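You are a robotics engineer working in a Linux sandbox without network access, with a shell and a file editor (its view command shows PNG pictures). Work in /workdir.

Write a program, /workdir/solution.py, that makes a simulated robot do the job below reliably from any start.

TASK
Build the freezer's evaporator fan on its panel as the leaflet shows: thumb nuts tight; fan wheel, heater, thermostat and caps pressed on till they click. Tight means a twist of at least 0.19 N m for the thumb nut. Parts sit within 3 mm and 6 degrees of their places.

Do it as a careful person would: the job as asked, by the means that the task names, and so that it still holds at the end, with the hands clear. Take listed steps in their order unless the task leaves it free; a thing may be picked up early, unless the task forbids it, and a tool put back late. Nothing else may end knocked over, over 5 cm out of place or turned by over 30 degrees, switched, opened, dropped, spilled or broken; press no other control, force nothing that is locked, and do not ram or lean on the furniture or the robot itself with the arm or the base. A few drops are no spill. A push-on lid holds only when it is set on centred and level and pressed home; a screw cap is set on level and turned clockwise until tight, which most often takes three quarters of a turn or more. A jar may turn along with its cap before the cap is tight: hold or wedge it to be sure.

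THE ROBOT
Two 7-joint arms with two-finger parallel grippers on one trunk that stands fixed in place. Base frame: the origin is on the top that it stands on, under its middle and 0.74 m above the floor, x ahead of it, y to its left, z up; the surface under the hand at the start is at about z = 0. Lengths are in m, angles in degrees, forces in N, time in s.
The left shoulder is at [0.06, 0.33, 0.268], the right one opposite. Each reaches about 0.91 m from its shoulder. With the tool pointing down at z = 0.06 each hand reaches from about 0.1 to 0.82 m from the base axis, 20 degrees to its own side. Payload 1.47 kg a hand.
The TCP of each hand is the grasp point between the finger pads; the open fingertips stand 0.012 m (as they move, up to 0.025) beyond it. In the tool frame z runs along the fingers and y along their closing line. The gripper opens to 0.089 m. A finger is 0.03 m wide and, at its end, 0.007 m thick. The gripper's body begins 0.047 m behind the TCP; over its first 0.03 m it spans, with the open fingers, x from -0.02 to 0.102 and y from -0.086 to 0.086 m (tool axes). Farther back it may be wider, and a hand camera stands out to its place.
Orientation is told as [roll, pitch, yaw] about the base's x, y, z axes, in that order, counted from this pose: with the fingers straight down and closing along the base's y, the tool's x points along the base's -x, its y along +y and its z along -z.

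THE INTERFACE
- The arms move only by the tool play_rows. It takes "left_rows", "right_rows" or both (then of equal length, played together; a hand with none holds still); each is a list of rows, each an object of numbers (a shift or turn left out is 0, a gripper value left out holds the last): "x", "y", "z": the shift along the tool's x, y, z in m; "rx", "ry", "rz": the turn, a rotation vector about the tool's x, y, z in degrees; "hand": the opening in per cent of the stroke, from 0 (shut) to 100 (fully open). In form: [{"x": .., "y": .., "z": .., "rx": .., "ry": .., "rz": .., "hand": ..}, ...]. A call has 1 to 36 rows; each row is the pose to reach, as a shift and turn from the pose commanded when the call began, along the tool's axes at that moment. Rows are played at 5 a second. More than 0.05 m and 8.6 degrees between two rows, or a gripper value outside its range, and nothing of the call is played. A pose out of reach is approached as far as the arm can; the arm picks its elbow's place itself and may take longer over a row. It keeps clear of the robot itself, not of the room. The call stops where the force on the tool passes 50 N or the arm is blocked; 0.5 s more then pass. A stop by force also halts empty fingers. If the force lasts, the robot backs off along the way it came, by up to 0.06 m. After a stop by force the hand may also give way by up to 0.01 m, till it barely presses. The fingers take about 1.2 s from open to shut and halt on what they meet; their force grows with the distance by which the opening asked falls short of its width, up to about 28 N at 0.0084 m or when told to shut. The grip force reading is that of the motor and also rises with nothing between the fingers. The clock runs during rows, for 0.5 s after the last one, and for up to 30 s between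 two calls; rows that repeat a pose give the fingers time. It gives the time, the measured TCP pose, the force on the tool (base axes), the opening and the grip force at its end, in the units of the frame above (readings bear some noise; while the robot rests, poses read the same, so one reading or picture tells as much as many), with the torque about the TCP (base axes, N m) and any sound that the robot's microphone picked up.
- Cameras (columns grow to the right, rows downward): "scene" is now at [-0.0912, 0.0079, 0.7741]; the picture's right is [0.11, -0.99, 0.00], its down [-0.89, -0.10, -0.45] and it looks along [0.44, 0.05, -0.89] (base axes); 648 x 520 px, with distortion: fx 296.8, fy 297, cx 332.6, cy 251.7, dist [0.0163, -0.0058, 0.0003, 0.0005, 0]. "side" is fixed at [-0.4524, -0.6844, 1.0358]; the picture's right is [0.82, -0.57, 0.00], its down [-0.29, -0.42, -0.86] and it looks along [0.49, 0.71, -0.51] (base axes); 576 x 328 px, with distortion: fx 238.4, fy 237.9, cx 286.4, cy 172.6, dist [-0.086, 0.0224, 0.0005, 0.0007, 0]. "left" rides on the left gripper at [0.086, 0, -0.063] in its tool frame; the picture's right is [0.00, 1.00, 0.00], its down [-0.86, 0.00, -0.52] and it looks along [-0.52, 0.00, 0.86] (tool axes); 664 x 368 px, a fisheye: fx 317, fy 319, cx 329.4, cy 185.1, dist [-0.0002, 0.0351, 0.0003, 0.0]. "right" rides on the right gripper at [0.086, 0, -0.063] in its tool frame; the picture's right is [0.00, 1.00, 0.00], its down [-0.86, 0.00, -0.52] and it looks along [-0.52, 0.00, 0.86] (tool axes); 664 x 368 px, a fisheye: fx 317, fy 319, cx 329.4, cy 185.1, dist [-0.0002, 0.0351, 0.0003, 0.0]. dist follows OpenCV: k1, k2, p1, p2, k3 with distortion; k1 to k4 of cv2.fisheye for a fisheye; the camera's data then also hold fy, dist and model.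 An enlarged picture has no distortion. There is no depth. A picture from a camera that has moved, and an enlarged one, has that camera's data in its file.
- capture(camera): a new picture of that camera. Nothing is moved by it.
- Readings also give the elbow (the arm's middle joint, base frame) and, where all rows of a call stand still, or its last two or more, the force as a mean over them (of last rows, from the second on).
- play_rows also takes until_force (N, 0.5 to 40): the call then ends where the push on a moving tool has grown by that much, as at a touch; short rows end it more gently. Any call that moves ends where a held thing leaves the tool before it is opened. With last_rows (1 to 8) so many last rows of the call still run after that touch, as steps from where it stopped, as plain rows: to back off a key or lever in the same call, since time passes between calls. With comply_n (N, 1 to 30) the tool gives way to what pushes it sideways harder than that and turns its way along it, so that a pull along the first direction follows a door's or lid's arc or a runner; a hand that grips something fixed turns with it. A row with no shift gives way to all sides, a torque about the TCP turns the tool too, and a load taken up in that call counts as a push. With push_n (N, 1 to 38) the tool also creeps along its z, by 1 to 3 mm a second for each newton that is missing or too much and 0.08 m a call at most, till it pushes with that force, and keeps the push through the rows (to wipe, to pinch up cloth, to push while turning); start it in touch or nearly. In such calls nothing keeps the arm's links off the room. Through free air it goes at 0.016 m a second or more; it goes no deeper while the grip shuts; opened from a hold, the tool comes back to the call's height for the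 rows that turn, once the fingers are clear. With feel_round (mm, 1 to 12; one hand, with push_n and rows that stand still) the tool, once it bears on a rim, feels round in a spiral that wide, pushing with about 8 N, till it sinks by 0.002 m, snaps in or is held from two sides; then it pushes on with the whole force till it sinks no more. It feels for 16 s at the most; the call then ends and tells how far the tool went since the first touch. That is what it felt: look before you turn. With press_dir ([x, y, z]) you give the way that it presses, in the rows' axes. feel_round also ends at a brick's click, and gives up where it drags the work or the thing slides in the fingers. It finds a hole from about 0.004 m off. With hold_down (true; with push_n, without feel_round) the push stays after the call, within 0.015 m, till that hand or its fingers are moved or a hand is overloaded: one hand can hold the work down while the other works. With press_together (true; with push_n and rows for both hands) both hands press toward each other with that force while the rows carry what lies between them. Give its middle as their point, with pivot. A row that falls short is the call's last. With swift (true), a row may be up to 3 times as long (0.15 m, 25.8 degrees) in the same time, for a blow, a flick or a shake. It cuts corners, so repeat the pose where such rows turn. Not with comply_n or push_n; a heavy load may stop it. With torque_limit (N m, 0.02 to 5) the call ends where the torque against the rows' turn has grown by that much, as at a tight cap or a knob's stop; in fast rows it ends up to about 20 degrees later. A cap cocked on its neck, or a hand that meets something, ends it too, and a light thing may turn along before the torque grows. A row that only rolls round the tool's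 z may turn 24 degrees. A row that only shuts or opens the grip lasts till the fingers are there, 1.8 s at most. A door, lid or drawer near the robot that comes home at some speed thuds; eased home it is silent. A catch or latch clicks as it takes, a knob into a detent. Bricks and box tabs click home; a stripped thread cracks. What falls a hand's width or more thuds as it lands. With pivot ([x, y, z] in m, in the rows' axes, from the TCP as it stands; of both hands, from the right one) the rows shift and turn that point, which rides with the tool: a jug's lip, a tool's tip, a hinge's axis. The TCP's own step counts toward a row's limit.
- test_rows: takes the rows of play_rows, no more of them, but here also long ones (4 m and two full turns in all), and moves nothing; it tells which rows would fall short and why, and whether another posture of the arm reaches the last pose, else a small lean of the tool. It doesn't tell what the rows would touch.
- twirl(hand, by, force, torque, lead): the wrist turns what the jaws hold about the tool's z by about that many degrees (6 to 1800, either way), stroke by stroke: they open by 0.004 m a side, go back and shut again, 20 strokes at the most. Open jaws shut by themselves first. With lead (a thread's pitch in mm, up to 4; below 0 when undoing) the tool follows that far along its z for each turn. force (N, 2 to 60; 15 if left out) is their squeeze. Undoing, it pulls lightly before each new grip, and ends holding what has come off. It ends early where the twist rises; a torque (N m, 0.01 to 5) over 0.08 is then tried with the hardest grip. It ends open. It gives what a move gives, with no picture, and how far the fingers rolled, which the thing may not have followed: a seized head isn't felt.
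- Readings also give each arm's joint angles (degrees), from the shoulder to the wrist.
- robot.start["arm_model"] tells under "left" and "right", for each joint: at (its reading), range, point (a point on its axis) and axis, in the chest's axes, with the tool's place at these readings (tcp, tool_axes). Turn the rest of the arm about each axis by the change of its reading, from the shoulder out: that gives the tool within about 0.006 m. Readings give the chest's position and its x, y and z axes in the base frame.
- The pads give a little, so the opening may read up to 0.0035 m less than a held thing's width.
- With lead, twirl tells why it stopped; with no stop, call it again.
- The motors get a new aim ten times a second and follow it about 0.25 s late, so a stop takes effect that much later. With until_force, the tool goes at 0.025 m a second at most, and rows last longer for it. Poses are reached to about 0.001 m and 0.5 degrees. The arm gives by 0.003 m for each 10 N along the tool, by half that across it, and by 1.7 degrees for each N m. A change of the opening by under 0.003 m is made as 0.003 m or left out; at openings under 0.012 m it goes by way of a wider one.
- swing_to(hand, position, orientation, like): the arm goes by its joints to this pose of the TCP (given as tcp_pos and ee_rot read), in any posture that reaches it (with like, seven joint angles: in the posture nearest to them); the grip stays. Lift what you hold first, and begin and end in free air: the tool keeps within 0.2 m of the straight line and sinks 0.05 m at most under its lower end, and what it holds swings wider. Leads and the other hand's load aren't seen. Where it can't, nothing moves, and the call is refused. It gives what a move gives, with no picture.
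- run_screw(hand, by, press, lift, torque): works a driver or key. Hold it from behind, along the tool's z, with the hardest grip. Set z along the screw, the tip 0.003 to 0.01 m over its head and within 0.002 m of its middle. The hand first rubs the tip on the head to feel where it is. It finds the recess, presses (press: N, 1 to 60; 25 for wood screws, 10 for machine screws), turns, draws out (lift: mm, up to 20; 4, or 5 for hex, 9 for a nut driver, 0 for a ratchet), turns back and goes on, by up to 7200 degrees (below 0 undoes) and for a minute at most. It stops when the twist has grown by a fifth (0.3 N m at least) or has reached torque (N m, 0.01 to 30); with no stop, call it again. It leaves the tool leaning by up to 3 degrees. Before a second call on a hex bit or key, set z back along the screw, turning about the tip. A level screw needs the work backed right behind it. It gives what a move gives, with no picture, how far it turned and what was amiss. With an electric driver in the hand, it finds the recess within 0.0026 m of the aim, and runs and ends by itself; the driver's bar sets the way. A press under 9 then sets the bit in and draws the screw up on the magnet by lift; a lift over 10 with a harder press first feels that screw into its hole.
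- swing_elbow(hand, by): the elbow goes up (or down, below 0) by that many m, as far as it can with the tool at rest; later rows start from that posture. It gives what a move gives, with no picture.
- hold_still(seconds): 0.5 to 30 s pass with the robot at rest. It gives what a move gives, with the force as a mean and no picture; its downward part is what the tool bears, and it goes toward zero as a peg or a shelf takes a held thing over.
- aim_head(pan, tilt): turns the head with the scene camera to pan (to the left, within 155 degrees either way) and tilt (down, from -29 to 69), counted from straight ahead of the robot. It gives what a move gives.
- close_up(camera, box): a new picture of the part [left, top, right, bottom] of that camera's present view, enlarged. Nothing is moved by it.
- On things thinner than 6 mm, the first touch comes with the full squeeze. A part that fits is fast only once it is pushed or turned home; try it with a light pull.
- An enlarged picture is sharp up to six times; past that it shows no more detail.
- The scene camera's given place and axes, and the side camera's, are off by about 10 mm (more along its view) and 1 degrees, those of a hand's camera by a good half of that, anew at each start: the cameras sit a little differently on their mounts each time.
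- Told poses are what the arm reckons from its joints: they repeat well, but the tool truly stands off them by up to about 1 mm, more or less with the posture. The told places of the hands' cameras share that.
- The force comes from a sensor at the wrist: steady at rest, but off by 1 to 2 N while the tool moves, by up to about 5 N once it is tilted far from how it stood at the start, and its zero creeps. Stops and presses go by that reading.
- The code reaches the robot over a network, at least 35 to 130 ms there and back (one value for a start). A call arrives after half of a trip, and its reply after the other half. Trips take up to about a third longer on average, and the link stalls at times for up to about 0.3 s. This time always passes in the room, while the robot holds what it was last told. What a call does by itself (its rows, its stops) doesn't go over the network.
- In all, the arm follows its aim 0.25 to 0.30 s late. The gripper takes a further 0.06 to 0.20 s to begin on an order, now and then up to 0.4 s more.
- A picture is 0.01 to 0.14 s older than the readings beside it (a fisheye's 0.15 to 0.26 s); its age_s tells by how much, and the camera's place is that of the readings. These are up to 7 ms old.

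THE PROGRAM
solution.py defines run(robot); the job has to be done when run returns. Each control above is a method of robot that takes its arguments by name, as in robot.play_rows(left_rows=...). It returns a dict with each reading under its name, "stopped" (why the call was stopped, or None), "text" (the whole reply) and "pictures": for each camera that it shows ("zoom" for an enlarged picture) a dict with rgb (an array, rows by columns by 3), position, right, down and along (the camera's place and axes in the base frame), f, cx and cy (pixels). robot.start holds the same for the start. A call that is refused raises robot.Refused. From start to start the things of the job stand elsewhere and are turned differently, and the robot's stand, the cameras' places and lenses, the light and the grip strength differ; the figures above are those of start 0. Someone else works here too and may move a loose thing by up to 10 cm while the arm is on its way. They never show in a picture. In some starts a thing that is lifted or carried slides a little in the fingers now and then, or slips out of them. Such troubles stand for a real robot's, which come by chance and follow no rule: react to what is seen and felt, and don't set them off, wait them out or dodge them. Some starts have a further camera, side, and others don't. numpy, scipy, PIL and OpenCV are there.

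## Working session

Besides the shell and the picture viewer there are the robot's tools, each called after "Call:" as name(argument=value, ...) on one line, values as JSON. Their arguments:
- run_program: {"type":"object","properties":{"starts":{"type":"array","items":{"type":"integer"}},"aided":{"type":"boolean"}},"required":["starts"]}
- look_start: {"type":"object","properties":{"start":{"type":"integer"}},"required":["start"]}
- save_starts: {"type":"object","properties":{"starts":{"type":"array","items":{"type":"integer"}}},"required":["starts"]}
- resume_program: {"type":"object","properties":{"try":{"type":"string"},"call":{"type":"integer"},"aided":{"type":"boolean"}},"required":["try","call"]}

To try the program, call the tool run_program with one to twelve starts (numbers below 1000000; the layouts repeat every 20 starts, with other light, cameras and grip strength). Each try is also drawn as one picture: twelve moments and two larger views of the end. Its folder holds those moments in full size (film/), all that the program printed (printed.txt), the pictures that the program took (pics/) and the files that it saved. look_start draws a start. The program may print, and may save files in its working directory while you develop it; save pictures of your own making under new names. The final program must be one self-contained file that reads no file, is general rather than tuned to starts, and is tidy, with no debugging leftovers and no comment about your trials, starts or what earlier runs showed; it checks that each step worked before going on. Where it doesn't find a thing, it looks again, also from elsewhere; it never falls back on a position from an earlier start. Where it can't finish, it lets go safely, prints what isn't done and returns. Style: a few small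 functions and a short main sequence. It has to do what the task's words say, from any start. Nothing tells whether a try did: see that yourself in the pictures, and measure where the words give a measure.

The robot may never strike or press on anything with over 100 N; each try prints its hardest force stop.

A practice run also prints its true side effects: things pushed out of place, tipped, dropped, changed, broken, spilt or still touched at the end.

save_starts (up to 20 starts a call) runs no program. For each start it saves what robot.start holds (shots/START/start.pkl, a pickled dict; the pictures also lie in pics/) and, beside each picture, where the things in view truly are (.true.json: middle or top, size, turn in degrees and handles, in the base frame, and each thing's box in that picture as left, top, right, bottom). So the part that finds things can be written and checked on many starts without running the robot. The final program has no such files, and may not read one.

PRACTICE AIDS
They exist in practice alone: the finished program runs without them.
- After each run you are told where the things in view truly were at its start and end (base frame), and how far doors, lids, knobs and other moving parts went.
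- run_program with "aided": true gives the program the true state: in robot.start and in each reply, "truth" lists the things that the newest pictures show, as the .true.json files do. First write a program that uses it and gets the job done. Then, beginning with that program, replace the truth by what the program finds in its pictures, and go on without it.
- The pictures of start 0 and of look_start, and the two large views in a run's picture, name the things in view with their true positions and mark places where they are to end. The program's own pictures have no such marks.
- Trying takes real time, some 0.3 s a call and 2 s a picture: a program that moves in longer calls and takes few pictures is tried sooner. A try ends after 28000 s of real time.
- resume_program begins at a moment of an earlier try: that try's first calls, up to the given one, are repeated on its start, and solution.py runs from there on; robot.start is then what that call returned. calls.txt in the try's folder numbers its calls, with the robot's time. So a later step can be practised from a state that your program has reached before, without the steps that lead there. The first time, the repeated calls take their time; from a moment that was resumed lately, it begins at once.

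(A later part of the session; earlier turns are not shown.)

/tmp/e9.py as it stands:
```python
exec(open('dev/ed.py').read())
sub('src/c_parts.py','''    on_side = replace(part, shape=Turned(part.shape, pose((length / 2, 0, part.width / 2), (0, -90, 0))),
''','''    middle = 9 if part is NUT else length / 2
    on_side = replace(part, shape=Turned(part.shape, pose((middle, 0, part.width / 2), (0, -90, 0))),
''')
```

```bash
cd /workdir; cat src/f_work.py src/g_main.py
```

```text
# ---------------------------------------------------------------- choosing a way to hold

ROBOT = Shape(bulk=[(60, 330, 62, 0, 350), (60, -330, 62, 0, 350), (0, 0, 55, 0, 80), (0, 0, 84, 80, 108), (0, 0, 35, 108, 800)])
PARKED_ARM = Shape(bulk=[(0, 0, 140, 0, 350)])
LEAFLET = Shape(bulk=[(0, 200, -230, 230, -50, 450)])


def obstacles(bench, but=None):
    """What a hand must keep off. The leaflet leans back somewhere behind the panel."""
    corners = moved(bench.panel, [(x, y, 0) for x in PLATE[:2] for y in PLATE[2:4]])
    leaflet = pose((max(500, corners[:, 0].max() + 15), corners[:, 1].mean(), 0), (0, 15, 0))
    rims = [(Shape(bulk=[(-a, a, -b, 7 - b, 0, RIM), (-a, a, b - 7, b, 0, RIM), (-a, 7 - a, -b, b, 0, RIM), (a - 7, a, -b, b, 0, RIM)]), T)
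            for a, b, T in bench.trays.values()]
    bumps = [(Shape(bulk=gripper(gap)[0:10:5]), raised(T, -10)) for gap, T in bench.bumps]
    return bench.solids(but) + bench.holders() + rims + bumps + [(ROBOT, np.eye(4)), (LEAFLET, leaflet)]


def nearness(points, solids):
    """A cost that grows as the points come close to things."""
    return 100 * np.exp(-np.maximum(distances(points, solids), -6) / 2).sum()


def crowding(T, gap, solids):
    """The nearness of the gripper's underside and, where it leans, of its upper edges and the back of the wrist."""
    leaning = tilt_of(T) < 170
    hull = [(x, y, z) for x0, x1, y0, y1, z0, z1 in gripper(gap) for z in (z1, z0)[:1 + leaning]
            for x in np.linspace(x0, x1, int(x1 - x0) // 4 + 2) for y in np.linspace(y0, y1, int(y1 - y0) // 4 + 2)]
    wrist = [(52 * np.cos(a), 52 * np.sin(a), z) for a in np.radians(range(0, 360, 15)) for z in range(-90, -330, -12)]
    return nearness(moved(T, hull + wrist * int(leaning)), solids)


def way_out(bench, thing):
    """The sideways slide after which a fallen thing is best lifted out from among the others."""
    def cost(slide):
        path = np.vstack([np.linspace((0, 0, 3), slide, 8), np.linspace(slide, slide + (0, 0, 140), 36)])
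        return nearness((points + path[:, None]).reshape(-1, 3), bench.solids()) + 2 * np.linalg.norm(slide)

    points = moved(thing.pose, thing.part.shape.edges(ABOVE, 4)[0])
    return min((moved(upright(yaw=a), (r, 0, 3)) for r in (0, 15, 30, 50) for a in range(0, 360 if r else 1, 45)), key=cost)


def overhead(T):
    return raised(T, CARRY - T[2, 3])


def arrive(hand, goals, gap, solids, dislike=lambda T: 0):
    """Brings the hand over the best of these poses, in a posture in which it can go down to it; returns which."""
    options, solids = [], solids + [(PARKED_ARM, upright(60, -330 * hand.side))]
    for k, goal in enumerate(goals):
        cost = crowding(goal, gap, solids) + dislike(goal) + 2 * (180 - tilt_of(goal))
        for flipped in (False, True):
            joints = [postures(hand.side, T, flipped) for T in (goal, overhead(goal))]
            if all(joints):
                roll, spin = joints[0][0][[4, 6]]
                strain = 12 * (spin / 170) ** 4 + 15 * abs(np.sin(np.radians(roll))) + 20 * (flipped != hand.flipped)
                options.append((cost + strain, k, flipped))
    for _, k, flipped in sorted(options)[:30]:
        margin = pose(2.5 * unit((60, 330 * hand.side, 0) - goals[k][:3, 3] * (1, 1, 0)))
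        if hand.swing(overhead(goals[k]), flipped) and hand.can_move(margin @ goals[k]):
            return k
    raise Setback("the arm can't get there")


def grips(part, leans=None):
    """Poses of the tool that hold a part, in the part's frame."""
    return [upright(part.centre, 0, part.tips + 15 * abs(np.sin(np.radians(lean))), turn) @ pose((shift, 0, 0), (0, lean, 0))
            @ upright(z=finger_length(part.width)) @ DOWN
            for turn in part.turns for lean in leans or [part.lean] for shift in part.shifts]


def awkwardness(bench, thing, way):
    """How hard it is to get the fingers round a thing, taken as the part way."""
    solids = obstacles(bench, thing)
    return min(crowding(thing.pose @ grip, way.width + OPENING, solids) for grip in grips(way))


# ---------------------------------------------------------------- the part in the hand

def look_at(hand, part, T, margin, aside=0):
    middle = moved(T, (0, 0, part.patch[1] / 2)) + aside * hand.pose[:3, 1]
    return hand.look(middle, 2 * (max(part.size, part.patch[1] / 2) + margin))


def fit_held(hand, bench, margin, slides):
    """The held part's fit, in the tool frame, begun from where these slides between the fingertips would have left it."""
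    part, tips = hand.part, upright(z=finger_length(hand.part.width) - 5)
    views = [look_at(hand, part, hand.pose @ hand.held, margin, aside) for aside in ((-50, 50) if part.size > 80 else (0,))]
    starts = [hand.pose @ tips @ slide @ inverse(tips) @ hand.held for slide in slides]
    reach, give = (2, 12) if part.rubber else (1.5, 0.01)
    found = fit_part(views, part, starts, (2, 0.7, 2, 0.5, 2), reach, bench.solids(), hand.pose @ tips, give)
    return found._replace(pose=inverse(hand.pose) @ found.pose)


def gauge_held(hand, bench):
    """Measures a part that has just been gripped, which may have rolled it; tells whether it was recognised."""
    rolls = [upright(x) for x in ((0,) if hand.part.large else (0, -2.5, 2.5, -5, 5))]
    hand.gauged = fit_held(hand, bench, 10, rolls)
    hand.held = hand.gauged.pose
    return hand.gauged.share > 0.4


def measure_held(hand, bench):
    """Measures how the part sits between the fingers, unless too much of it is hidden."""
    found = fit_held(hand, bench, 8, [upright(yaw=twist) for twist in ((0, 2, -2, 4, -4) if hand.part is GUARD else (0,))])
    if found.count < 0.4 * hand.gauged.count:
        return
    if found.share < 0.8 * hand.gauged.share:
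        slides = [pose((x, 0, z), (0, turn, 0)) for x in range(-6, 7, 3) for z in range(-9, 10, 3) for turn in (-10, 0, 10)]
        wider = fit_held(hand, bench, 18, slides)
        found = wider if wider.share > found.share + 0.08 else found
    recognised = found.share > 0.55 * hand.gauged.share
    if recognised:
        hand.held = found.pose
    if not recognised or tilt_of(hand.held) < 155:
        hand.open(0)   # shows whether it is still there
        hand.grip(hand.part)
        raise Setback("the part has shifted too far in the fingers")


def approach(hand, bench, thing):
    """Brings the open fingers just over a loose thing and measures it; returns the grip."""
    def dislike(T):
        off_centre = moved(inverse(T) @ thing.pose, (0, 0, part.tips))[0] / part.shifts[-1]
        return 50 * off_centre ** 2 + 10 * sum(T[:3, 0] @ other.heading > 0.8 for other in bench.failures(thing))

    part, gap, upset = thing.part, thing.part.width + OPENING, thing.part.name in bench.upset
    options = grips(part, (0, -12) if hand.reach(thing.pose) < 150 and part is not NUT and not part.lean else None)
    grip = options[arrive(hand, [thing.pose @ option for option in options], gap, obstacles(bench, thing), dislike)]
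    planned, thing.heading = crowding(thing.pose @ grip, gap, obstacles(bench, thing)), hand.pose[:3, 0]
    survey(hand, bench)
    thing.phantom = thing not in bench.loose
    if thing.phantom or crowding(thing.pose @ grip, gap, obstacles(bench, thing)) > 2 * planned + 20:
        raise Setback("things no longer lie as they did")
    hand.open(gap)
    hand.move(thing.pose @ raised(grip, 40), **({"until_force": 8} if planned > 100 or upset else {}))
    view = look_at(hand, part, thing.pose, 15)
    found = fit_loose(view, bench, thing)
    bench.loose.remove(thing)
    if upset and not part.large:
        for score, other in candidates(view, bench, part.name, [thing.pose[:2, 3]])[:1]:
            if not found or score > 1.1 * merit(found):
                bench.loose.append(other)
                raise Setback("the part lies otherwise than it seemed")
    if found:
        thing.pose = found.pose
    elif share_in_sight(view, part, thing.pose, bench.solids()) > 0.4:
        thing.phantom = True
        raise Setback("the part is not where it was")
    return grip


def take(hand, bench, thing):
    """Picks a loose thing up."""
    part, grip = thing.part, approach(hand, bench, thing)
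    if hand.move(thing.pose @ grip, 5, until_force=6) and apart(hand.pose, thing.pose @ grip) > (3 if part.lean else 2):
        bench.bumps.append((part.width + OPENING, hand.pose))
        raise Setback("the fingers did not get to the part")
    hand.grip(part)
    hand.part, hand.held, hand.clicked = part, inverse(hand.pose) @ thing.pose, False
    bench.taken, bench.bumps = bench.taken + [thing], []
    if abs(hand.gap - part.width) > 4 or not (gauge_held(hand, bench) or part.tilt):
        let_go(hand)
        raise Setback("the fingers missed the part")
    tangled = part.large and part.name in bench.upset and not bench.in_tray(thing.pose)
    for shift in (way_out(bench, thing), (0, 0, max(20, 200 - hand.aim[2, 3]))) if tangled else [(0, 0, 20)]:
        if "force" in (hand.move(pose(shift) @ hand.aim, 4, until_force=9) or ""):
            let_go(hand)
            raise Setback("the part is held fast")
    withdraw(hand)


def withdraw(hand):
    for forward in (0, 8, 16):
        if hand.aim[2, 3] < CARRY - 5:
            hand.move(upright(forward) @ overhead(hand.aim))


def let_go(hand):
    hand.release()
    hand.lift(25, 10)


def free_spot(hand, bench):
    """A roomy place in the tray on this hand's side."""
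    def worth(spot):
        room = min(a - abs(spot[0]), b - abs(spot[1]), np.hypot(*(outlines[:, :2] - spot).T).min())
        return min(room, 45) - 0.05 * abs(hand.reach(tray @ upright(*spot)) - 330)

    a, b, tray = bench.trays.get(hand.side > 0, (100, 100, level(bench.taken[-1].pose)))
    outlines = np.vstack([moved(inverse(tray) @ T, shape.edges(ABOVE, 5)[0]) for shape, T in bench.solids() + bench.holders()])
    return tray @ upright(*max(((x, y) for x in np.linspace(-a, a, 31) for y in np.linspace(-b, b, 31)), key=worth), TRAY)


def put_down(hand, bench, lean=0, dislike=lambda T: 0):
    """Sets the held part down, feeling for the floor: a large one where it came from, a small one where there is room."""
    part, goals = hand.part, []
    place = next(thing.pose for thing in bench.taken if thing.part.name == part.name)
    if not part.large or hand.reach(place) > 600:
        place = free_spot(hand, bench)
    for turn in range(0, 360, part.period if part.large else 15):
        tool = upright(yaw=yaw_of(place @ upright(yaw=turn) @ inverse(hand.held) @ DOWN)) @ pose(turn=(0, lean, 0)) @ DOWN
        goals.append(pose(place[:3, 3] - (tool @ hand.held)[:3, 3]) @ tool)
    goal = goals[arrive(hand, goals, part.width + RELEASE, obstacles(bench), dislike)]
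    hand.move(raised(goal, 45))
    hand.move(raised(goal, -6), 2, until_force=4)
    let_go(hand)
    withdraw(hand)
    hover(hand, *place[:2, 3])
    survey(hand, bench)


def make_room(hand, bench, thing):
    """Moves small things aside that keep the fingers from this one."""
    gap = thing.part.width + OPENING
    for _ in range(3):
        solids = obstacles(bench, thing)
        best = min((thing.pose @ grip for grip in grips(thing.part)), key=lambda T: crowding(T, gap, solids))
        hindering = [other for other in bench.loose if other is not thing and not other.part.large
                     and crowding(best, gap, [(other.part.shape, other.pose)]) > 150]
        if not hindering:
            return
        take(hand, bench, hindering[0])
        put_down(hand, bench)


def stand_up(hand, bench, thing, part):
    """Gives a toppled part a quarter turn. If it lies where that can't be done, it is only moved to where it can."""
    lying = thing.part
    if lying.lean and awkwardness(bench, thing, lying) + 40 * len(bench.failures(thing)) > 70:
        across = replace(lying, lean=0, tips=2, turns=part.turns, shifts=np.array(part.shifts) * max(1, lying.size / 10))
        by_ends = replace(lying, lean=0, tips=2, turns=(90, 270), shifts=part.shifts, width=part.patch[1],
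                          centre=moved(lying.shape.T, (0, 0, part.patch[1] / 2))[0])
        ways = [across] if len(lying.turns) > 2 else [replace(across, turns=(0, 180)), by_ends]
        thing.part = min(ways, key=lambda way: awkwardness(bench, thing, way))
    take(hand, bench, thing)
    bench.failed = []
    if thing.part.lean:
        put_down(hand, bench, 60)
    else:
        put_down(hand, bench, 0, lambda T: awkwardness(bench, Thing(lying, T @ hand.held), lying))


# ---------------------------------------------------------------- putting it on

NUDGES = [(0, 0), (0, 0)] + [(r * np.cos(a), r * np.sin(a)) for r in (0.9, 1.7) for a in np.radians((0, 180, 60, 240, 120, 300))]


def measure_panel(hand, bench, rough=0):
    view, held = hand.look(), [(hand.part.shape, hand.pose @ hand.held)] if hand.part else []
    found = fit_panel(view, bench, bench.panel, rough, held, 25)
    if found is None:
        found = search_panel(view, bench, bench.panel[:2, 3], 130, held)
    if found is None:
        raise Setback("the panel is not where it was")
    bench.panel = found


def height(hand, bench):
    """The held part's height in the panel's frame."""
    return (inverse(bench.panel) @ hand.pose @ hand.held)[2, 3]


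def over_seat(hand, bench, seat, z):
    """The tool's pose that has the held part at this height over a seat."""
    return bench.panel @ raised(seat, z - seat[2, 3]) @ inverse(hand.held)


def hidden_share(part, T, eye, solids):
    """How much of a part's outline can't be seen from eye."""
    points = part.shape.edges(moved(inverse(T), eye), part.size / 6)[0]
    points = moved(T, points[~part.shape.hides(points, moved(inverse(T), eye), -0.2)])
    return np.any([shape.hides(moved(inverse(place), points), moved(inverse(place), eye), 1.5) for shape, place in solids], axis=0).mean()


def arrive_over_seat(hand, bench, step):
    """Brings the hand over a seat, turned so that it has room and sight; returns the seat, turned as the part would be."""
    def blindness(goal):
        T = raised(goal, max(step.entry, step.shaft) - step.seat[2, 3] + 2)
        facing_away = 1 + unit(moved(bench.panel, (20, 0, 0)) - goal[:3, 3]) @ goal[:3, 0]
        return 4 * facing_away + 80 * hidden_share(step.part, T @ hand.held, (T @ hand.mount)[:3, 3], solids)

    solids = obstacles(bench)
    seats = [step.seat @ upright(yaw=turn) for turn in range(0, 360, step.part.period or 10)]
    goals = [over_seat(hand, bench, seat, seat[2, 3]) for seat in seats]
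    return seats[arrive(hand, goals, step.part.width + RELEASE, solids, blindness)]


def line_up(hand, bench, step, seat):
    """Brings the held part just over its seat."""
    top = max(step.entry, step.shaft)
    for rough, z, pace, guard in ((1.5, top + 28, 40, {}), (0, top + 5, 8, {"until_force": 6})):
        measure_held(hand, bench)
        measure_panel(hand, bench, rough)
        if hand.move(over_seat(hand, bench, seat, z), pace, **guard):
            raise Setback("something is in the way")
    if step.shaft:
        hand.move(over_seat(hand, bench, seat, step.entry + 4), 3, until_force=5)
    if step.hold == "ring":
        hand.open(0)


def push_home(hand):
    """Pushes harder and harder till the part clicks."""
    for force in (12, 20, 28, 36):
        if not hand.clicked:
            hand.lift(-6 - 0.4 * force, 0.8, until_force=force)
    return hand.clicked


def wriggle(hand, bench, low):
    """Turns a nut to and fro under a light push till it has sunk over the stud's tip."""
    for turn in (-25, 25, -25, 25):
        if height(hand, bench) > low:
            hand.move(hand.pose @ hand.held @ upright(yaw=turn) @ inverse(hand.held), push_n=8)
    return height(hand, bench) < low


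def slide_on(hand, bench, step, seat):
    """Lowers the held part onto its seat, trying round about it where the part is blocked."""
    low = seat[2, 3]
    for nudge in NUDGES:
        measure_held(hand, bench)
        measure_panel(hand, bench)
        aim = upright(*nudge) @ seat
        for z, pace in ((step.entry + 1.5, 1), (max(step.entry - 4, low - 1), 0.8), (low + 3, 2.5), (low - 1.5, 0.8)):
            if z < height(hand, bench) and hand.move(over_seat(hand, bench, aim, z), pace, until_force=6):
                break
        if step.hold == "click" and push_home(hand):
            return
        if step.hold == "thread" and wriggle(hand, bench, low + 7):
            return
        if step.part.rubber and step.hold != "ring":
            measure_held(hand, bench)
        if step.hold in ("nothing", "ring") and height(hand, bench) < low + 2:
            return
        hand.move(over_seat(hand, bench, aim, step.entry + 4), 4)
    raise Setback("the part does not go on")


def put_on(hand, bench, step):
    """Puts the held part on and lets it go; returns its seat."""
    seat = arrive_over_seat(hand, bench, step)
    line_up(hand, bench, step, seat)
    slide_on(hand, bench, step, seat)
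    let_go(hand)
    return seat


# ---------------------------------------------------------------- seeing that it sits right

def measure_seated(hand, bench, step, seat):
    """The part's pose against its seat, or None if it isn't seen there."""
    measure_panel(hand, bench)
    T, part = bench.panel @ seat, step.part
    view = look_at(hand, part, raised(T, 3), 14)
    found = fit_part([view], part, [raised(T, z) for z in (0, 3, 6)], (1, 1, 2, 0.3, 0.3), 1.5, bench.solids())
    if found.share < 0.8:
        leans = [(0, 0), (12, 0), (-12, 0), (0, 12), (0, -12)][:1 if part.large else 5]
        starts = [raised(T, z) @ pose(turn=(*lean, 0)) for z in np.arange(0, step.entry - seat[2, 3] + 4, 3) for lean in leans]
        wider = fit_part([view], part, starts, (2, 2, 2, 4, 4), 2.5, bench.solids())
        found = wider if wider.share > found.share + 0.06 else found
    if found.share > 0.5 and found.count > 70:
        return inverse(T) @ found.pose


def sits_right(off, leeway=1.0):
    return off is not None and np.hypot(*off[:2, 3]) < 4 and -3 < off[2, 3] < 2.2 * leeway and tilt_of(off) < 4 * leeway


def fingertips_at(hand, bench, seat, z, gap):
    """The tool's pose, turned as it is now, with the fingertips this far over a seat."""
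    turn = yaw_of(inverse(bench.panel @ seat) @ hand.pose @ DOWN)
    return bench.panel @ seat @ upright(z=z + finger_length(gap), yaw=turn) @ DOWN


def tighten(hand, bench, step, seat):
    """Runs a nut down its stud till it has stood the twist twice in a row; returns its pose against its seat."""
    tight = 0
    for _ in range(12):
        off = measure_seated(hand, bench, step, seat)
        if off is None or np.hypot(*off[:2, 3]) > 4 or off[2, 3] < -3 or tight >= 2 and sits_right(off):
            return off
        hand.move(fingertips_at(hand, bench, seat, off[2, 3] + NUT.tips, NUT.width), 3, until_force=6)
        stopped = hand.work("twirl", hand=hand.name, by=720, force=15, torque=0.28, lead=1.5)
        tight = tight + 1 if "torque" in (stopped or "") else 0
    raise Trouble("a thumb nut does not get tight")


def press_down(hand, bench, step, seat, off):
    """Presses a part home with the fingertips."""
    top = step.part.patch[1]
    hand.open(8)
    hand.move(fingertips_at(hand, bench, seat, top + 6 + (6 if off is None else off[2, 3]), 8), 4, until_force=6)
    hand.move(fingertips_at(hand, bench, seat, top - 5, 8), 1.5, until_force=14)
    if step.hold == "click":
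        push_home(hand)
    hand.move(fingertips_at(hand, bench, seat, top + 18, 8), 6)
    hand.open(step.part.width + RELEASE)


def finish(hand, bench, step, seat):
    """Sees that a part which was let go is fast and sits right."""
    off = (tighten if step.hold == "thread" else measure_seated)(hand, bench, step, seat)
    if step.part.rubber and not sits_right(off, 0.6) or step.hold == "click" and off is not None and not hand.clicked:
        press_down(hand, bench, step, seat, off)
        off = measure_seated(hand, bench, step, seat)
    if off is None:
        raise Setback("the part is not on its seat")
    if not sits_right(off) or step.hold == "click" and not hand.clicked:
        bench.loose.append(Thing(step.part, bench.panel @ seat @ off, urgent=True))
        raise Setback("the part sits askew")
    withdraw(hand)
    bench.done.append(step)


def visit(hand, bench, step):
    """Brings the empty hand where it would be after it had put a part on; returns the seat."""
    hand.held = inverse(grips(step.part)[0])
    hand.open(step.part.width + OPENING)
    seat = arrive_over_seat(hand, bench, step)
    measure_panel(hand, bench, 1.5)
    if hand.move(over_seat(hand, bench, seat, seat[2, 3] + 25), 5, until_force=5):
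        hand.lift(10)
    return seat


# ---------------------------------------------------------------- the job

def park(hand):
    if not hand.parked:
        withdraw(hand)
        hand.parked = hover(hand, 240, 520 * hand.side, 300)


def call_up(hands, hand):
    """Gets the other arm out of this one's way."""
    park(next(other for other in hands if other is not hand))
    return hand


def get_ready(hands, bench):
    left, right = hands
    find_panel(call_up(hands, right), bench)
    for hand in (right, left):
        calibrate(call_up(hands, hand), bench)
        x, y, yaw = next(place for place in LOOKOUTS if place[1] * hand.side > 0)
        hover(hand, x, y, CARRY, yaw)
        survey(hand, bench)


def locate(hands, bench, part):
    """The loose part of this kind that is easiest to get at; looks round till one is known."""
    def rank(thing):
        return not thing.urgent, 30 * len(bench.failures(thing)) + awkwardness(bench, thing, replace(thing.part, shifts=(0,)))

    for _ in range(2):
        for x, y, yaw in sorted(LOOKOUTS, key=lambda place: hands[place[1] < 100].parked):
            if not bench.known(part) and hover(call_up(hands, hands[y < 100]), x, y, CARRY, yaw):
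                survey(hands[y < 100], bench)
        if bench.known(part):
            return min(bench.known(part), key=rank)
        bench.upset.add(part.name)
    raise Trouble(f"no {part.name} was found")


def clear(hand, bench):
    """Gets the hand up and empty."""
    for _ in range(3):
        try:
            withdraw(hand)
            return hand.part and put_down(hand, bench)
        except Setback:
            pass


def attempt(hand, bench, step, thing):
    """One go at a step: with a loose thing or, without one, at a part that may be on its seat already."""
    try:
        if not thing:
            finish(hand, bench, step, visit(hand, bench, step))
        elif thing.part is step.part:
            make_room(hand, bench, thing)
            take(hand, bench, thing)
            finish(hand, bench, step, put_on(hand, bench, step))
        else:
            stand_up(hand, bench, thing, step.part)
    except Setback as setback:
        print(f"{step.part.name}: {setback}")
        bench.upset.add(step.part.name)
        bench.failed += [replace(thing)] if thing else []
        clear(hand, bench)
        lost_over_seat = thing and apart(hand.pose, overhead(bench.panel @ step.seat)) < 60   # the seat is visited first
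        if step.part in bench.missing() and not lost_over_seat:
            survey(hand, bench)


def do_step(hands, bench, step):
    done, taken = len(bench.done), len(bench.taken)
    for go in range(1, 16):
        thing, seat = locate(hands, bench, step.part), bench.panel @ step.seat
        nearer, farther = sorted(hands, key=lambda hand: max(hand.reach(thing.pose), hand.reach(seat) * (thing.part is step.part)))
        hand = call_up(hands, nearer if go % 4 else farther)
        attempt(hand, bench, step, thing)
        if hand.part:
            break
        if len(bench.done) == done and len(bench.taken) > taken and step.part in bench.missing():
            attempt(call_up(hands, min(hands, key=lambda hand: hand.reach(seat))), bench, step, None)
        if len(bench.done) > done:
            return
    raise Trouble(f"the {step.part.name} could not be put on")


def run(robot):
    hands, bench = [Hand(robot, "left"), Hand(robot, "right")], Bench()
    try:
        get_ready(hands, bench)
        for step in STEPS:
            do_step(hands, bench, step)
        print("The fan is built.")
    except (Trouble, robot.Refused) as trouble:
        print(f"Stopped: {trouble}. Not put on:", ", ".join(step.part.name for step in STEPS[len(bench.done):]))
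    for hand in hands:
        clear(hand, bench)
        park(hand)
```

```bash
cd /workdir; cat dev/e9.py dev/e11.py dev/mk.sh dev/res.py dev/cand.py dev/lg.sh dev/raw.py dev/lib.py dev/debug.py
```

```text
_run, _ready, _step, _seated, _print, _loose, _slide = run, get_ready, do_step, measure_seated, print, fit_loose, slide_on
def print(*a, **k):
    if "file" not in k: say("PRINT", *a); a = (f"[{DBG['calls']}]",) + a
    _print(*a, **k)
def get_ready(hands, bench):
    if STATE: return load_state(STATE, bench, hands)
    DBG["fits"] = False; _ready(hands, bench); DBG["fits"] = True
    say("mounts", [as_vector(h.mount @ inverse(MOUNT)) for h in hands], as_vector(bench.panel), [p.name for p in bench.missing()])
def do_step(hands, bench, step):
    k = [i for i, s in enumerate(STEPS) if s is step][0]
    if k < len(bench.done) or k >= LAST: return
    say("=====", k, step.part.name); keep(k); _step(hands, bench, step)
def measure_seated(hand, bench, step, seat, *a):
    off = _seated(hand, bench, step, seat, *a)
    if off is None: return say("SEATED", step.part.name, "none")
    c = (inverse(bench.panel @ seat) @ hand.pose)[:3, :3]
    say("SEATED", step.part.name, as_vector(off), "tool", c.T @ off[:3, 3]); return off
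def slide_on(hand, bench, step, seat):
    try: _slide(hand, bench, step, seat)
    finally: hand.part and say("HEIGHT", step.part.name, round(height(hand, bench) - seat[2, 3], 2))
_sightings = sightings
def sightings(view, bench, part, tiles):
    seen = list(_sightings(view, bench, part, tiles))
    if seen: say("SEEN", part.name, "tilt", part.tilt, *[f"{s:.0f}@{np.round(t.pose[:3, 3])}" for s, t in seen[:6]])
    return seen
_arrive = arrive
def arrive(hand, goals, gap, solids, *a):
    k = _arrive(hand, goals, gap, solids, *a); say("CROWD", round(crowding(goals[k], gap, solids))); return k
LAST = 20
def run(robot):
    try: _run(Spy(robot))
    except Exception as e:
        import traceback; say("CRASH", traceback.format_exc()); _print("CRASH", repr(e)[:150])
    finally: _flush(); say("END", f"cpu {time.process_time():.0f}")

# practice only: lets parts fall at random moments of the carry
RNG = np.random.default_rng()
DROPS = {}
def plan_drops():
    ks = [k for k in range(20) if RNG.random() < CHANCE.get(STEPS[k].part.name, SMALL)]
    DROPS.update({k: str(RNG.choice(["lift", "path", "over", "high", "low"], p=MOMENTS if k != 15 else [0, .55, .3, .1, .05])) for k in ks}); _print("DROPS", DROPS); say("DROPS", DROPS)
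CHANCE, SMALL, MOMENTS = {"motor": .15, "strap": .15, "spacer": .15, "bush": .2, "thumb nut": .5, "fan wheel": .3, "thermostat": .5, "heater": .3, "guard": .9}, .25, [.2, .4, .2, .15, .05]
def let_fall(hand, bench, when):
    k = len(bench.done)
    if DROPS.get(k) != when: return
    del DROPS[k]; part, hand.part = hand.part, None; bench.upset.add(part.name)
    say("DROP", k, part.name, when, as_vector(inverse(bench.panel) @ hand.pose @ hand.held)); hand.open(part.width + 3)
    hand.robot.hold_still(seconds=0.5); hand.part = part; hand.grip(part); keep(f"{k}d")
_arr, _mh = arrive_over_seat, measure_held
def arrive_over_seat(hand, bench, step):
    if hand.part and DROPS.get(len(bench.done)) == "lift":
        back = hand.aim; hand.lift(-RNG.uniform(0, 130)); let_fall(hand, bench, "lift"); hand.move(back)
    start = hand.pose; seat = _arr(hand, bench, step)
    if hand.part:
        if DROPS.get(len(bench.done)) == "path":
            T = hand.aim.copy(); f = RNG.uniform(0.05, 0.55); T[:2, 3] += f * (start - T)[:2, 3]; back = hand.aim; hand.move(T)
            let_fall(hand, bench, "path"); hand.move(back)
        let_fall(hand, bench, "over")
    return seat
def measure_held(hand, bench):
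    step = STEPS[len(bench.done)]; above = height(hand, bench) - max(step.entry, step.shaft)
    if hand.part is step.part and above < 35: let_fall(hand, bench, "high" if above > 15 else "low")
    return _mh(hand, bench)
_ready2 = get_ready
def get_ready(hands, bench):
    _ready2(hands, bench)
    if not STATE or REPLAN: plan_drops()
REPLAN = False
_listen, _survey = Hand.listen, survey
def listen(self, reply):
    t = reply.get("truth")
    if t: DBG["truth"] = t["things"] if isinstance(t, dict) else t
    return _listen(self, reply)
Hand.listen = listen
def survey(hand, bench):
    _survey(hand, bench); k = len(bench.done)
    if k < 20 and STEPS[k].part.name in bench.upset:
        say("TRUTH", *[f"{[round(1000 * c) for c in t['centre']]}/{t['tilt']}" for t in DBG.get("truth", []) if STEPS[k].part.name.split()[-1] in str(t.get("name", ""))])
_step2 = do_step
def do_step(hands, bench, step):
    try: _step2(hands, bench, step)
    except Trouble as e:
        k = len(bench.done); print("FAILED", k, e)
        if k < 6 or k == 15 or any(h.part for h in hands): raise
        bench.done.append(step); bench.loose = [t for t in bench.loose if t.part.name != step.part.name]
cd /workdir; cat src/[a-z]_*.py dev/debug.py "$@" > solution.py
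import sys,pickle,base64,zlib,subprocess
f,*exp=sys.argv[1:]
s=pickle.load(open(f,'rb')); s=s.get('state',s)
subprocess.run(['sh','dev/mk.sh',*exp])
open('solution.py','a').write('\nSTATE = pickle.loads(zlib.decompress(base64.b64decode(%r)))\n'%base64.b64encode(zlib.compress(pickle.dumps(s))))
print('call',s['calls'],'done',s['done'])
exec(open('/workdir/dev/lib.py').read())
import sys
def tiles_of(view):
    middle=view.tool[:2,3]
    pixels = view.project(np.c_[TILES, np.zeros(len(TILES))])[0] / view.rgb.shape[1::-1]
    return TILES[(np.abs(pixels - 0.5) < 0.6).all(1) & (np.hypot(*(TILES - middle).T) < 230)]
name=sys.argv[1]; ims=[]
for f in sys.argv[2:]:
    r,c=f.split(':'); v=load(f'/workdir/runs/{r}/v{int(c):04d}.pkl'); b=v.bench; b.upset.add(name); b.failed=[]
    b.loose=[t for t in b.loose if t.part.name!=name]
    t0=time.time(); cs=candidates(v,b,name,tiles_of(v)); print(f,f'{time.time()-t0:.0f}s',len(cs))
    seen=[]
    for s,t in cs:
        if any(o.part.tilt==t.part.tilt and apart(o.pose,t.pose)<8 for o in seen): continue
        seen.append(t); fd=fit_loose(v,b,t)
        print('   ',round(s),'tilt',t.part.tilt,np.round(t.pose[:3,3]),round(yaw_of(t.pose)),round(tilt_of(t.pose)),fd and (round(fd.share,2),fd.count),b.has_room(t))
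        if len(seen)>4: break
    ims.append(draw(v,[(t.part.shape,t.pose) for t in seen[:1]],up=1))
mont('viz/a.png',ims,3)
#!/bin/sh
# lg.sh run from to : compact log between call numbers
awk -v a=$2 -v b=$3 '{n=substr($1,2)+0; if(n>=a&&n<=b) print}' /workdir/runs/$1/log.txt | sed 's/  */ /g; s/play_rows //; s/ [0-9]*s\]/]/; s/\[ /[/g; s/{.until_force.: \([0-9]*\)}/uf\1/; s/stopped in row \([0-9]*\) ([a-z]* hand):/r\1/; s/PANEL_DETAILS/P/; s/left //; s/right //' | cut -c1-${4:-150}
import sys,pickle,cv2,numpy as np
out,cols,*fs=sys.argv[1:]; cols=int(cols); ims=[]
for f in fs:
    r,c=f.split(':'); im=cv2.imdecode(pickle.load(open(f'/workdir/runs/{r}/v{int(c):04d}.pkl','rb'))['png'],1)
    cv2.putText(im,f,(5,18),0,.55,(0,255,255),1); ims.append(im)
H=max(i.shape[0] for i in ims); W=max(i.shape[1] for i in ims)
ims=[cv2.copyMakeBorder(i,0,H-i.shape[0],0,W-i.shape[1],0) for i in ims]
while len(ims)%cols: ims.append(np.zeros_like(ims[0]))
cv2.imwrite(out,np.vstack([np.hstack(ims[r:r+cols]) for r in range(0,len(ims),cols)])); print(W,H)
import glob,pickle,os
for _f in sorted(glob.glob('/workdir/src/[a-z]_*.py')): exec(compile(open(_f).read(),_f,'exec'))
np.set_printoptions(precision=2,suppress=True,linewidth=200)
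def told(p):
    T=np.eye(4); T[:3,:3]=Rotation.from_matrix(np.c_[p['right'],p['down'],p['along']]).as_matrix(); T[:3,3]=np.array(p['position'])*1000; return T
def toolpose(st,h):
    T=np.eye(4); T[:3,:3]=Rotation.from_euler('xyz',st[h+'_ee_rot'],degrees=True).as_matrix()@np.diag([-1.,1,-1]); T[:3,3]=np.array(st[h+'_tcp_pos'])*1000; return T
def draw(view,items,up=2,step=1.5,img=None):
    im=cv2.resize(view.rgb[...,::-1].astype(np.uint8),None,fx=up,fy=up,interpolation=cv2.INTER_CUBIC) if img is None else img
    for k,(s,T) in enumerate(items):
        P,px,n=view.edges(s,T,step,[it for j,it in enumerate(items) if j!=k])
        if not len(P): continue
        off,st=view.nearest_edges(px,n,2.5)
        for p,o,t in zip(px,off,st):
            cv2.circle(im,tuple(np.round(((p+.5)*up-.5)*16).astype(int)),12,(0,255,0) if t>0 and abs(o)<1.3 else (0,0,255),-1,cv2.LINE_AA,4)
    return im
def mont(out,ims,cols):
    ims=list(ims)
    while len(ims)%cols: ims.append(np.zeros_like(ims[0]))
    cv2.imwrite(out,np.vstack([np.hstack(ims[r:r+cols]) for r in range(0,len(ims),cols)]))
def refine(model,th,free,V,Ts,slack,reaches=(3,2,1.5,1,.7,.5,.4,.4),others=lambda i:(),shared=False,stepmm=1.5,thprior=3.):
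    """joint fit of model numbers and poses"""
    th=dict(th); Ts=[T.copy() for T in Ts]; T0=[T.copy() for T in Ts]; nf=len(free); nv=1 if shared else len(V)
    for reach in reaches:
        H=np.zeros((nf+6*nv,)*2); g=np.zeros(nf+6*nv); S=model(th); Sd=[model({**th,k:th[k]+1e-4}) for k in free]; hits=[]
        for i,(v,T) in enumerate(zip(V,Ts)):
            eye=moved(inverse(T),v.camera[:3,3]); P,Dn=S.edges(eye,stepmm)
            ok=~S.hides(P,eye,-.2); ok[ok]=v.shows(moved(T,P[ok]),others(i))
            X=moved(T,P[ok]); px,dep=v.project(X); al=unit(v.project(X+.1*Dn[ok]@T[:3,:3].T)[0]-px); n=np.c_[-al[:,1],al[:,0]]
            span=max(2.5,reach*v.lens[0,0]/np.median(dep)); off,st=v.nearest_edges(px,n,span)
            pull=np.array([((v.project(X+.01*a)[0]-px)*n).sum(1)/.01 for a in np.eye(3)]).T
            J=np.zeros((len(X),nf+6*nv)); o=nf+(0 if shared else 6*i)
            J[:,o:o+6]=np.c_[pull,np.radians(np.cross(X-T[:3,3],pull))]
            for k,s in enumerate(Sd):
                P2=s.edges(eye,stepmm)[0]
                if len(P2)==len(P): J[:,k]=(((P2-P)[ok]@T[:3,:3].T)*pull).sum(1)/1e-4
            w=np.minimum(st/8,1)/(1+(off/(.35*span))**2)/(.6*span)**2
            H+=J.T@(J*w[:,None]); g+=J.T@(w*off); hits.append(((st>0)&(abs(off)<1.3)).mean())
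        H[:nf,:nf]+=np.eye(nf)/thprior**2
        for i in range(nv):
            o=nf+6*i; pr=np.diag(1/np.square(np.array(slack,float))); H[o:o+6,o:o+6]+=pr
            g[o:o+6]-=pr@np.r_[Ts[i][:3,3]-T0[i][:3,3],as_vector(Ts[i]@inverse(T0[i]))[3:]]
        d=np.linalg.solve(H,g)
        for k,key in enumerate(free): th[key]+=d[k]
        for i in range(len(V)):
            o=nf+(0 if shared else 6*i); F=pose(Ts[i][:3,3]); Ts[i]=F@pose(d[o:o+3],d[o+3:o+6])@inverse(F)@Ts[i]
    sd=np.sqrt(np.diag(np.linalg.inv(H)))
    print(', '.join(f'{k}={th[k]:.2f}({s:.2f})' for k,s in zip(free,sd))); print('hits',np.round(hits,2))
    return th,Ts
_dbg=open('/workdir/dev/debug.py').read(); exec(_dbg[_dbg.index('def _unpack'):_dbg.index('def dump_state')])
def load(f):
    d=pickle.load(open(f,'rb')); L=d['lens']; st=d['state']
    b=Bench(); vars(b).update(_unpack(st['bench'])); hs=[_unpack(h) for h in st['hands']]
    h=min(hs,key=lambda h:apart(h['aim'],d['tool']))
    gap=max(d['gap'],h['part'].width) if h['part'] else d['gap']
    v=View(dict(rgb=cv2.imdecode(d['png'],1)[...,::-1],f=L[0,0],cx=L[0,2],cy=L[1,2]),d['camera'],[(Shape(bulk=gripper(gap)[:10]),d['tool'])])
    v.tool,v.bench,v.hand,v.file,v.gap=d['tool'],b,h,f,d['gap']
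    v.held=[(h['part'].shape,d['tool']@h['held'])] if h['part'] else []
    return v
def logged(runs,pat):
    import re
    out=[]
    for r in runs:
        for l in open(f'/workdir/runs/{r}/log.txt'):
            m=re.match(r'\[(\d+) \d+s\]\s+fit (%s) ([\d.]+)/(\d+) \[(.*?)\]'%pat,l)
            if m and os.path.exists(f'/workdir/runs/{r}/v{int(m[1]):04d}.pkl'):
                x=np.array(m[5].split(),float); out.append((f'/workdir/runs/{r}/v{int(m[1]):04d}.pkl',pose(x[:3],x[3:]),float(m[3])))
    return out


# ================================================================ development hooks
import re, pickle, base64, zlib, os
np.set_printoptions(precision=2, suppress=True, linewidth=220)
DBG = {"n": 0, "calls": 0, "pics": True, "last": None, "items": [], "t": 0}
_LOG = open("log.txt", "w", buffering=1)
def say(*a): print(f"[{DBG['calls']} {DBG['t']:.0f}s]", *a, file=_LOG)
def _name(shape):
    for k, v in globals().items():
        if v is shape or (isinstance(v, Part) and v.shape is shape): return k
    return "?"
def _flush():
    v = DBG["last"]
    if v is None or not DBG["pics"]: return
    im = np.ascontiguousarray(v.rgb[..., ::-1].astype(np.uint8)); raw = im.copy()
    for shape, T, others, share in DBG["items"]:
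        P, px, n = v.edges(shape, T, 5 * apart(v.camera, T) / v.lens[0, 0], others)
        if not len(P): continue
        off, st = v.nearest_edges(px, n, 2.5)
        for p, o, t in zip(px, off, st):
            cv2.circle(im, tuple(np.round(p * 16).astype(int)), 14, ((0, 255, 0) if share > .45 else (255, 200, 0)) if t > 0 and abs(o) < 1.3 else (0, 0, 255), -1, cv2.LINE_AA, 4)
    cv2.putText(im, v.tag, (5, 18), 0, .6, (0, 255, 255), 2)
    cv2.imwrite(f"v{v.tag}.jpg", im, [1, 88])
    pickle.dump(dict(png=cv2.imencode(".jpg", raw, [1, 97])[1], lens=v.lens, camera=v.camera, tool=v.tool, gap=v.gap, state=v.state), open(f"v{v.tag}.pkl", "wb"))
    DBG["last"], DBG["items"] = None, []
_look, _fit = Hand.look, fit
def look(self, *a, **k):
    _flush(); v = _look(self, *a, **k); DBG["n"] += 1
    v.tag, v.tool, v.gap, v.state = f"{DBG['calls']:04d}", self.pose, self.gap, dump_state(); DBG["last"] = v; return v
Hand.look = look
def fit(views, shape, start, slack, reach=3.0, others=(), frame=None, give=0.01):
    f = _fit(views, shape, start, slack, reach, others, frame, give)
    if views[-1] is DBG["last"]:
        DBG["items"] = [i for i in DBG["items"] if not (apart(i[1], f.pose) < 12 and (i[0] is shape or i[0] is PANEL))] + [(shape, f.pose, list(others), f.share)]
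    if DBG.get("fits", True) and shape is PANEL_DETAILS:
        (_name(shape) in ("PANEL_DETAILS",) or apart(views[-1].camera, start) < 215) and say("   fit", _name(shape), f"{f.share:.2f}/{f.count}", as_vector(f.pose), "d", np.r_[f.pose[:3, 3] - start[:3, 3], as_vector(f.pose @ inverse(start))[3:]])
    return f
_fit_part = fit_part
def fit_part(views, part, starts, *a, **k):
    f = DBG['lastfit'] = _fit_part(views, part, starts, *a, **k); start = starts[len(starts) // 2 if len(starts) > 20 else 0]
    if views[-1] is DBG["last"]: DBG["items"] = [i for i in DBG["items"] if not (apart(i[1], f.pose) < 15 and i[0] is part.shape)] + [(part.shape, f.pose, list(a[2]), f.share)]
    if DBG.get("fits", True) and apart(views[-1].camera, start) < 215:
        say("   fit", part.name + "~" * (_name(part.shape) == "?"), f"{f.share:.2f}/{f.count}", as_vector(f.pose), "d", np.r_[f.pose[:3, 3] - start[:3, 3], as_vector(f.pose @ inverse(start))[3:]])
    return f
def _pack(v):
    if isinstance(v, Fit): return ("FIT", list(v))
    if isinstance(v, Part):
        if _name(v.shape) != "?": return ("PART", _name(v.shape))
        return ("VARIANT", ("NUT" if v.name == NUT.name else _name(v.shape.shape), v.tilt, dict(centre=v.centre, width=v.width, shifts=v.shifts, turns=v.turns, tips=v.tips, lean=v.lean)))
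    if isinstance(v, Thing): return ("THING", _pack(vars(v)))
    if isinstance(v, Step): return ("STEP", [i for i, s in enumerate(STEPS) if s is v][0])
    if isinstance(v, list): return [_pack(x) for x in v]
    if isinstance(v, dict): return {k: _pack(x) for k, x in v.items() if k not in ("robot", "reply", "other")}
    return v
def _unpack(v):
    if isinstance(v, tuple) and len(v) == 2 and isinstance(v[0], str) and v[0] == "VARIANT": return replace(tipped(globals()[v[1][0]], {0: 90, 1: 180}.get(v[1][1], v[1][1])), **v[1][2])
    if isinstance(v, tuple) and len(v) == 2 and isinstance(v[0], str):
        return Fit(*v[1][:3]) if v[0] == "FIT" else globals()[v[1]] if v[0] == "PART" else STEPS[v[1]] if v[0] == "STEP" else Thing(**{k: x for k, x in _unpack(v[1]).items() if k != 'tries'})
    if isinstance(v, list): return [_unpack(x) for x in v]
    if isinstance(v, dict): return {k: _unpack(x) for k, x in v.items()}
    return v
def dump_state():
    if "bench" not in DBG: return None
    return dict(bench=_pack(vars(DBG["bench"])), hands=[_pack(vars(h)) for h in DBG["hands"]], calls=DBG["calls"], done=len(DBG["bench"].done))
def load_state(s, b, hs):
    vars(b).update(_unpack(s["bench"]))
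    for h, d in zip(hs, s["hands"]): vars(h).update(_unpack(d))
    DBG["calls"] = s["calls"]
def keep(name): pickle.dump(dump_state(), open(f"s_{name}.pkl", "wb"))
STATE = None
_hinit, _binit = Hand.__init__, Bench.__init__
def hinit(self, *a):
    _hinit(self, *a); DBG.setdefault("hands", []).append(self)
def binit(self, *a):
    _binit(self, *a); DBG["bench"] = self
Hand.__init__, Bench.__init__ = hinit, binit
class Spy:
    def __init__(s, r): s.r, s.start, s.Refused = r, r.start, r.Refused
    def __getattr__(s, k):
        f = getattr(s.r, k)
        def g(**a):
            DBG["calls"] += 1
            try: r = f(**a)
            except s.r.Refused as e:
                say("REFUSED", k, {x: y for x, y in a.items() if "rows" not in x and x != "like"}, str(e)[:200]); raise
            DBG["t"] = r.get("time", DBG["t"])
            h = a.get("hand") or ("left" if "left_rows" in a else "right")
            extra = [l.split("; the commanded")[0].replace("the force on the tool changed by as much as was asked", "TOUCH") for l in r["text"].split("\n") if not re.match(r"(stops so far|time|left_|right_|chest|head|left joints|right joints)", l)]
            if k == "test_rows":
                if "short" in r["text"]: say("test", r["text"][:200])
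            elif k not in ("close_up", "capture") and (DBG.get("moves", True) or extra):
                say(k, h, {x: y for x, y in a.items() if "rows" not in x and x not in ("like", "hand", "position", "orientation")} or "", np.array(r[h + "_tcp_pos"]) * 1000, r[h + "_ee_rot"], "F", r[h + "_contact_force"], "gap", round(r[h + "_finger_gap"] * 1000, 1),
                    np.round(r[h + "_joint angles"]).astype(int) if k == "swing_to" else "", *extra)
            return r
        return g
```

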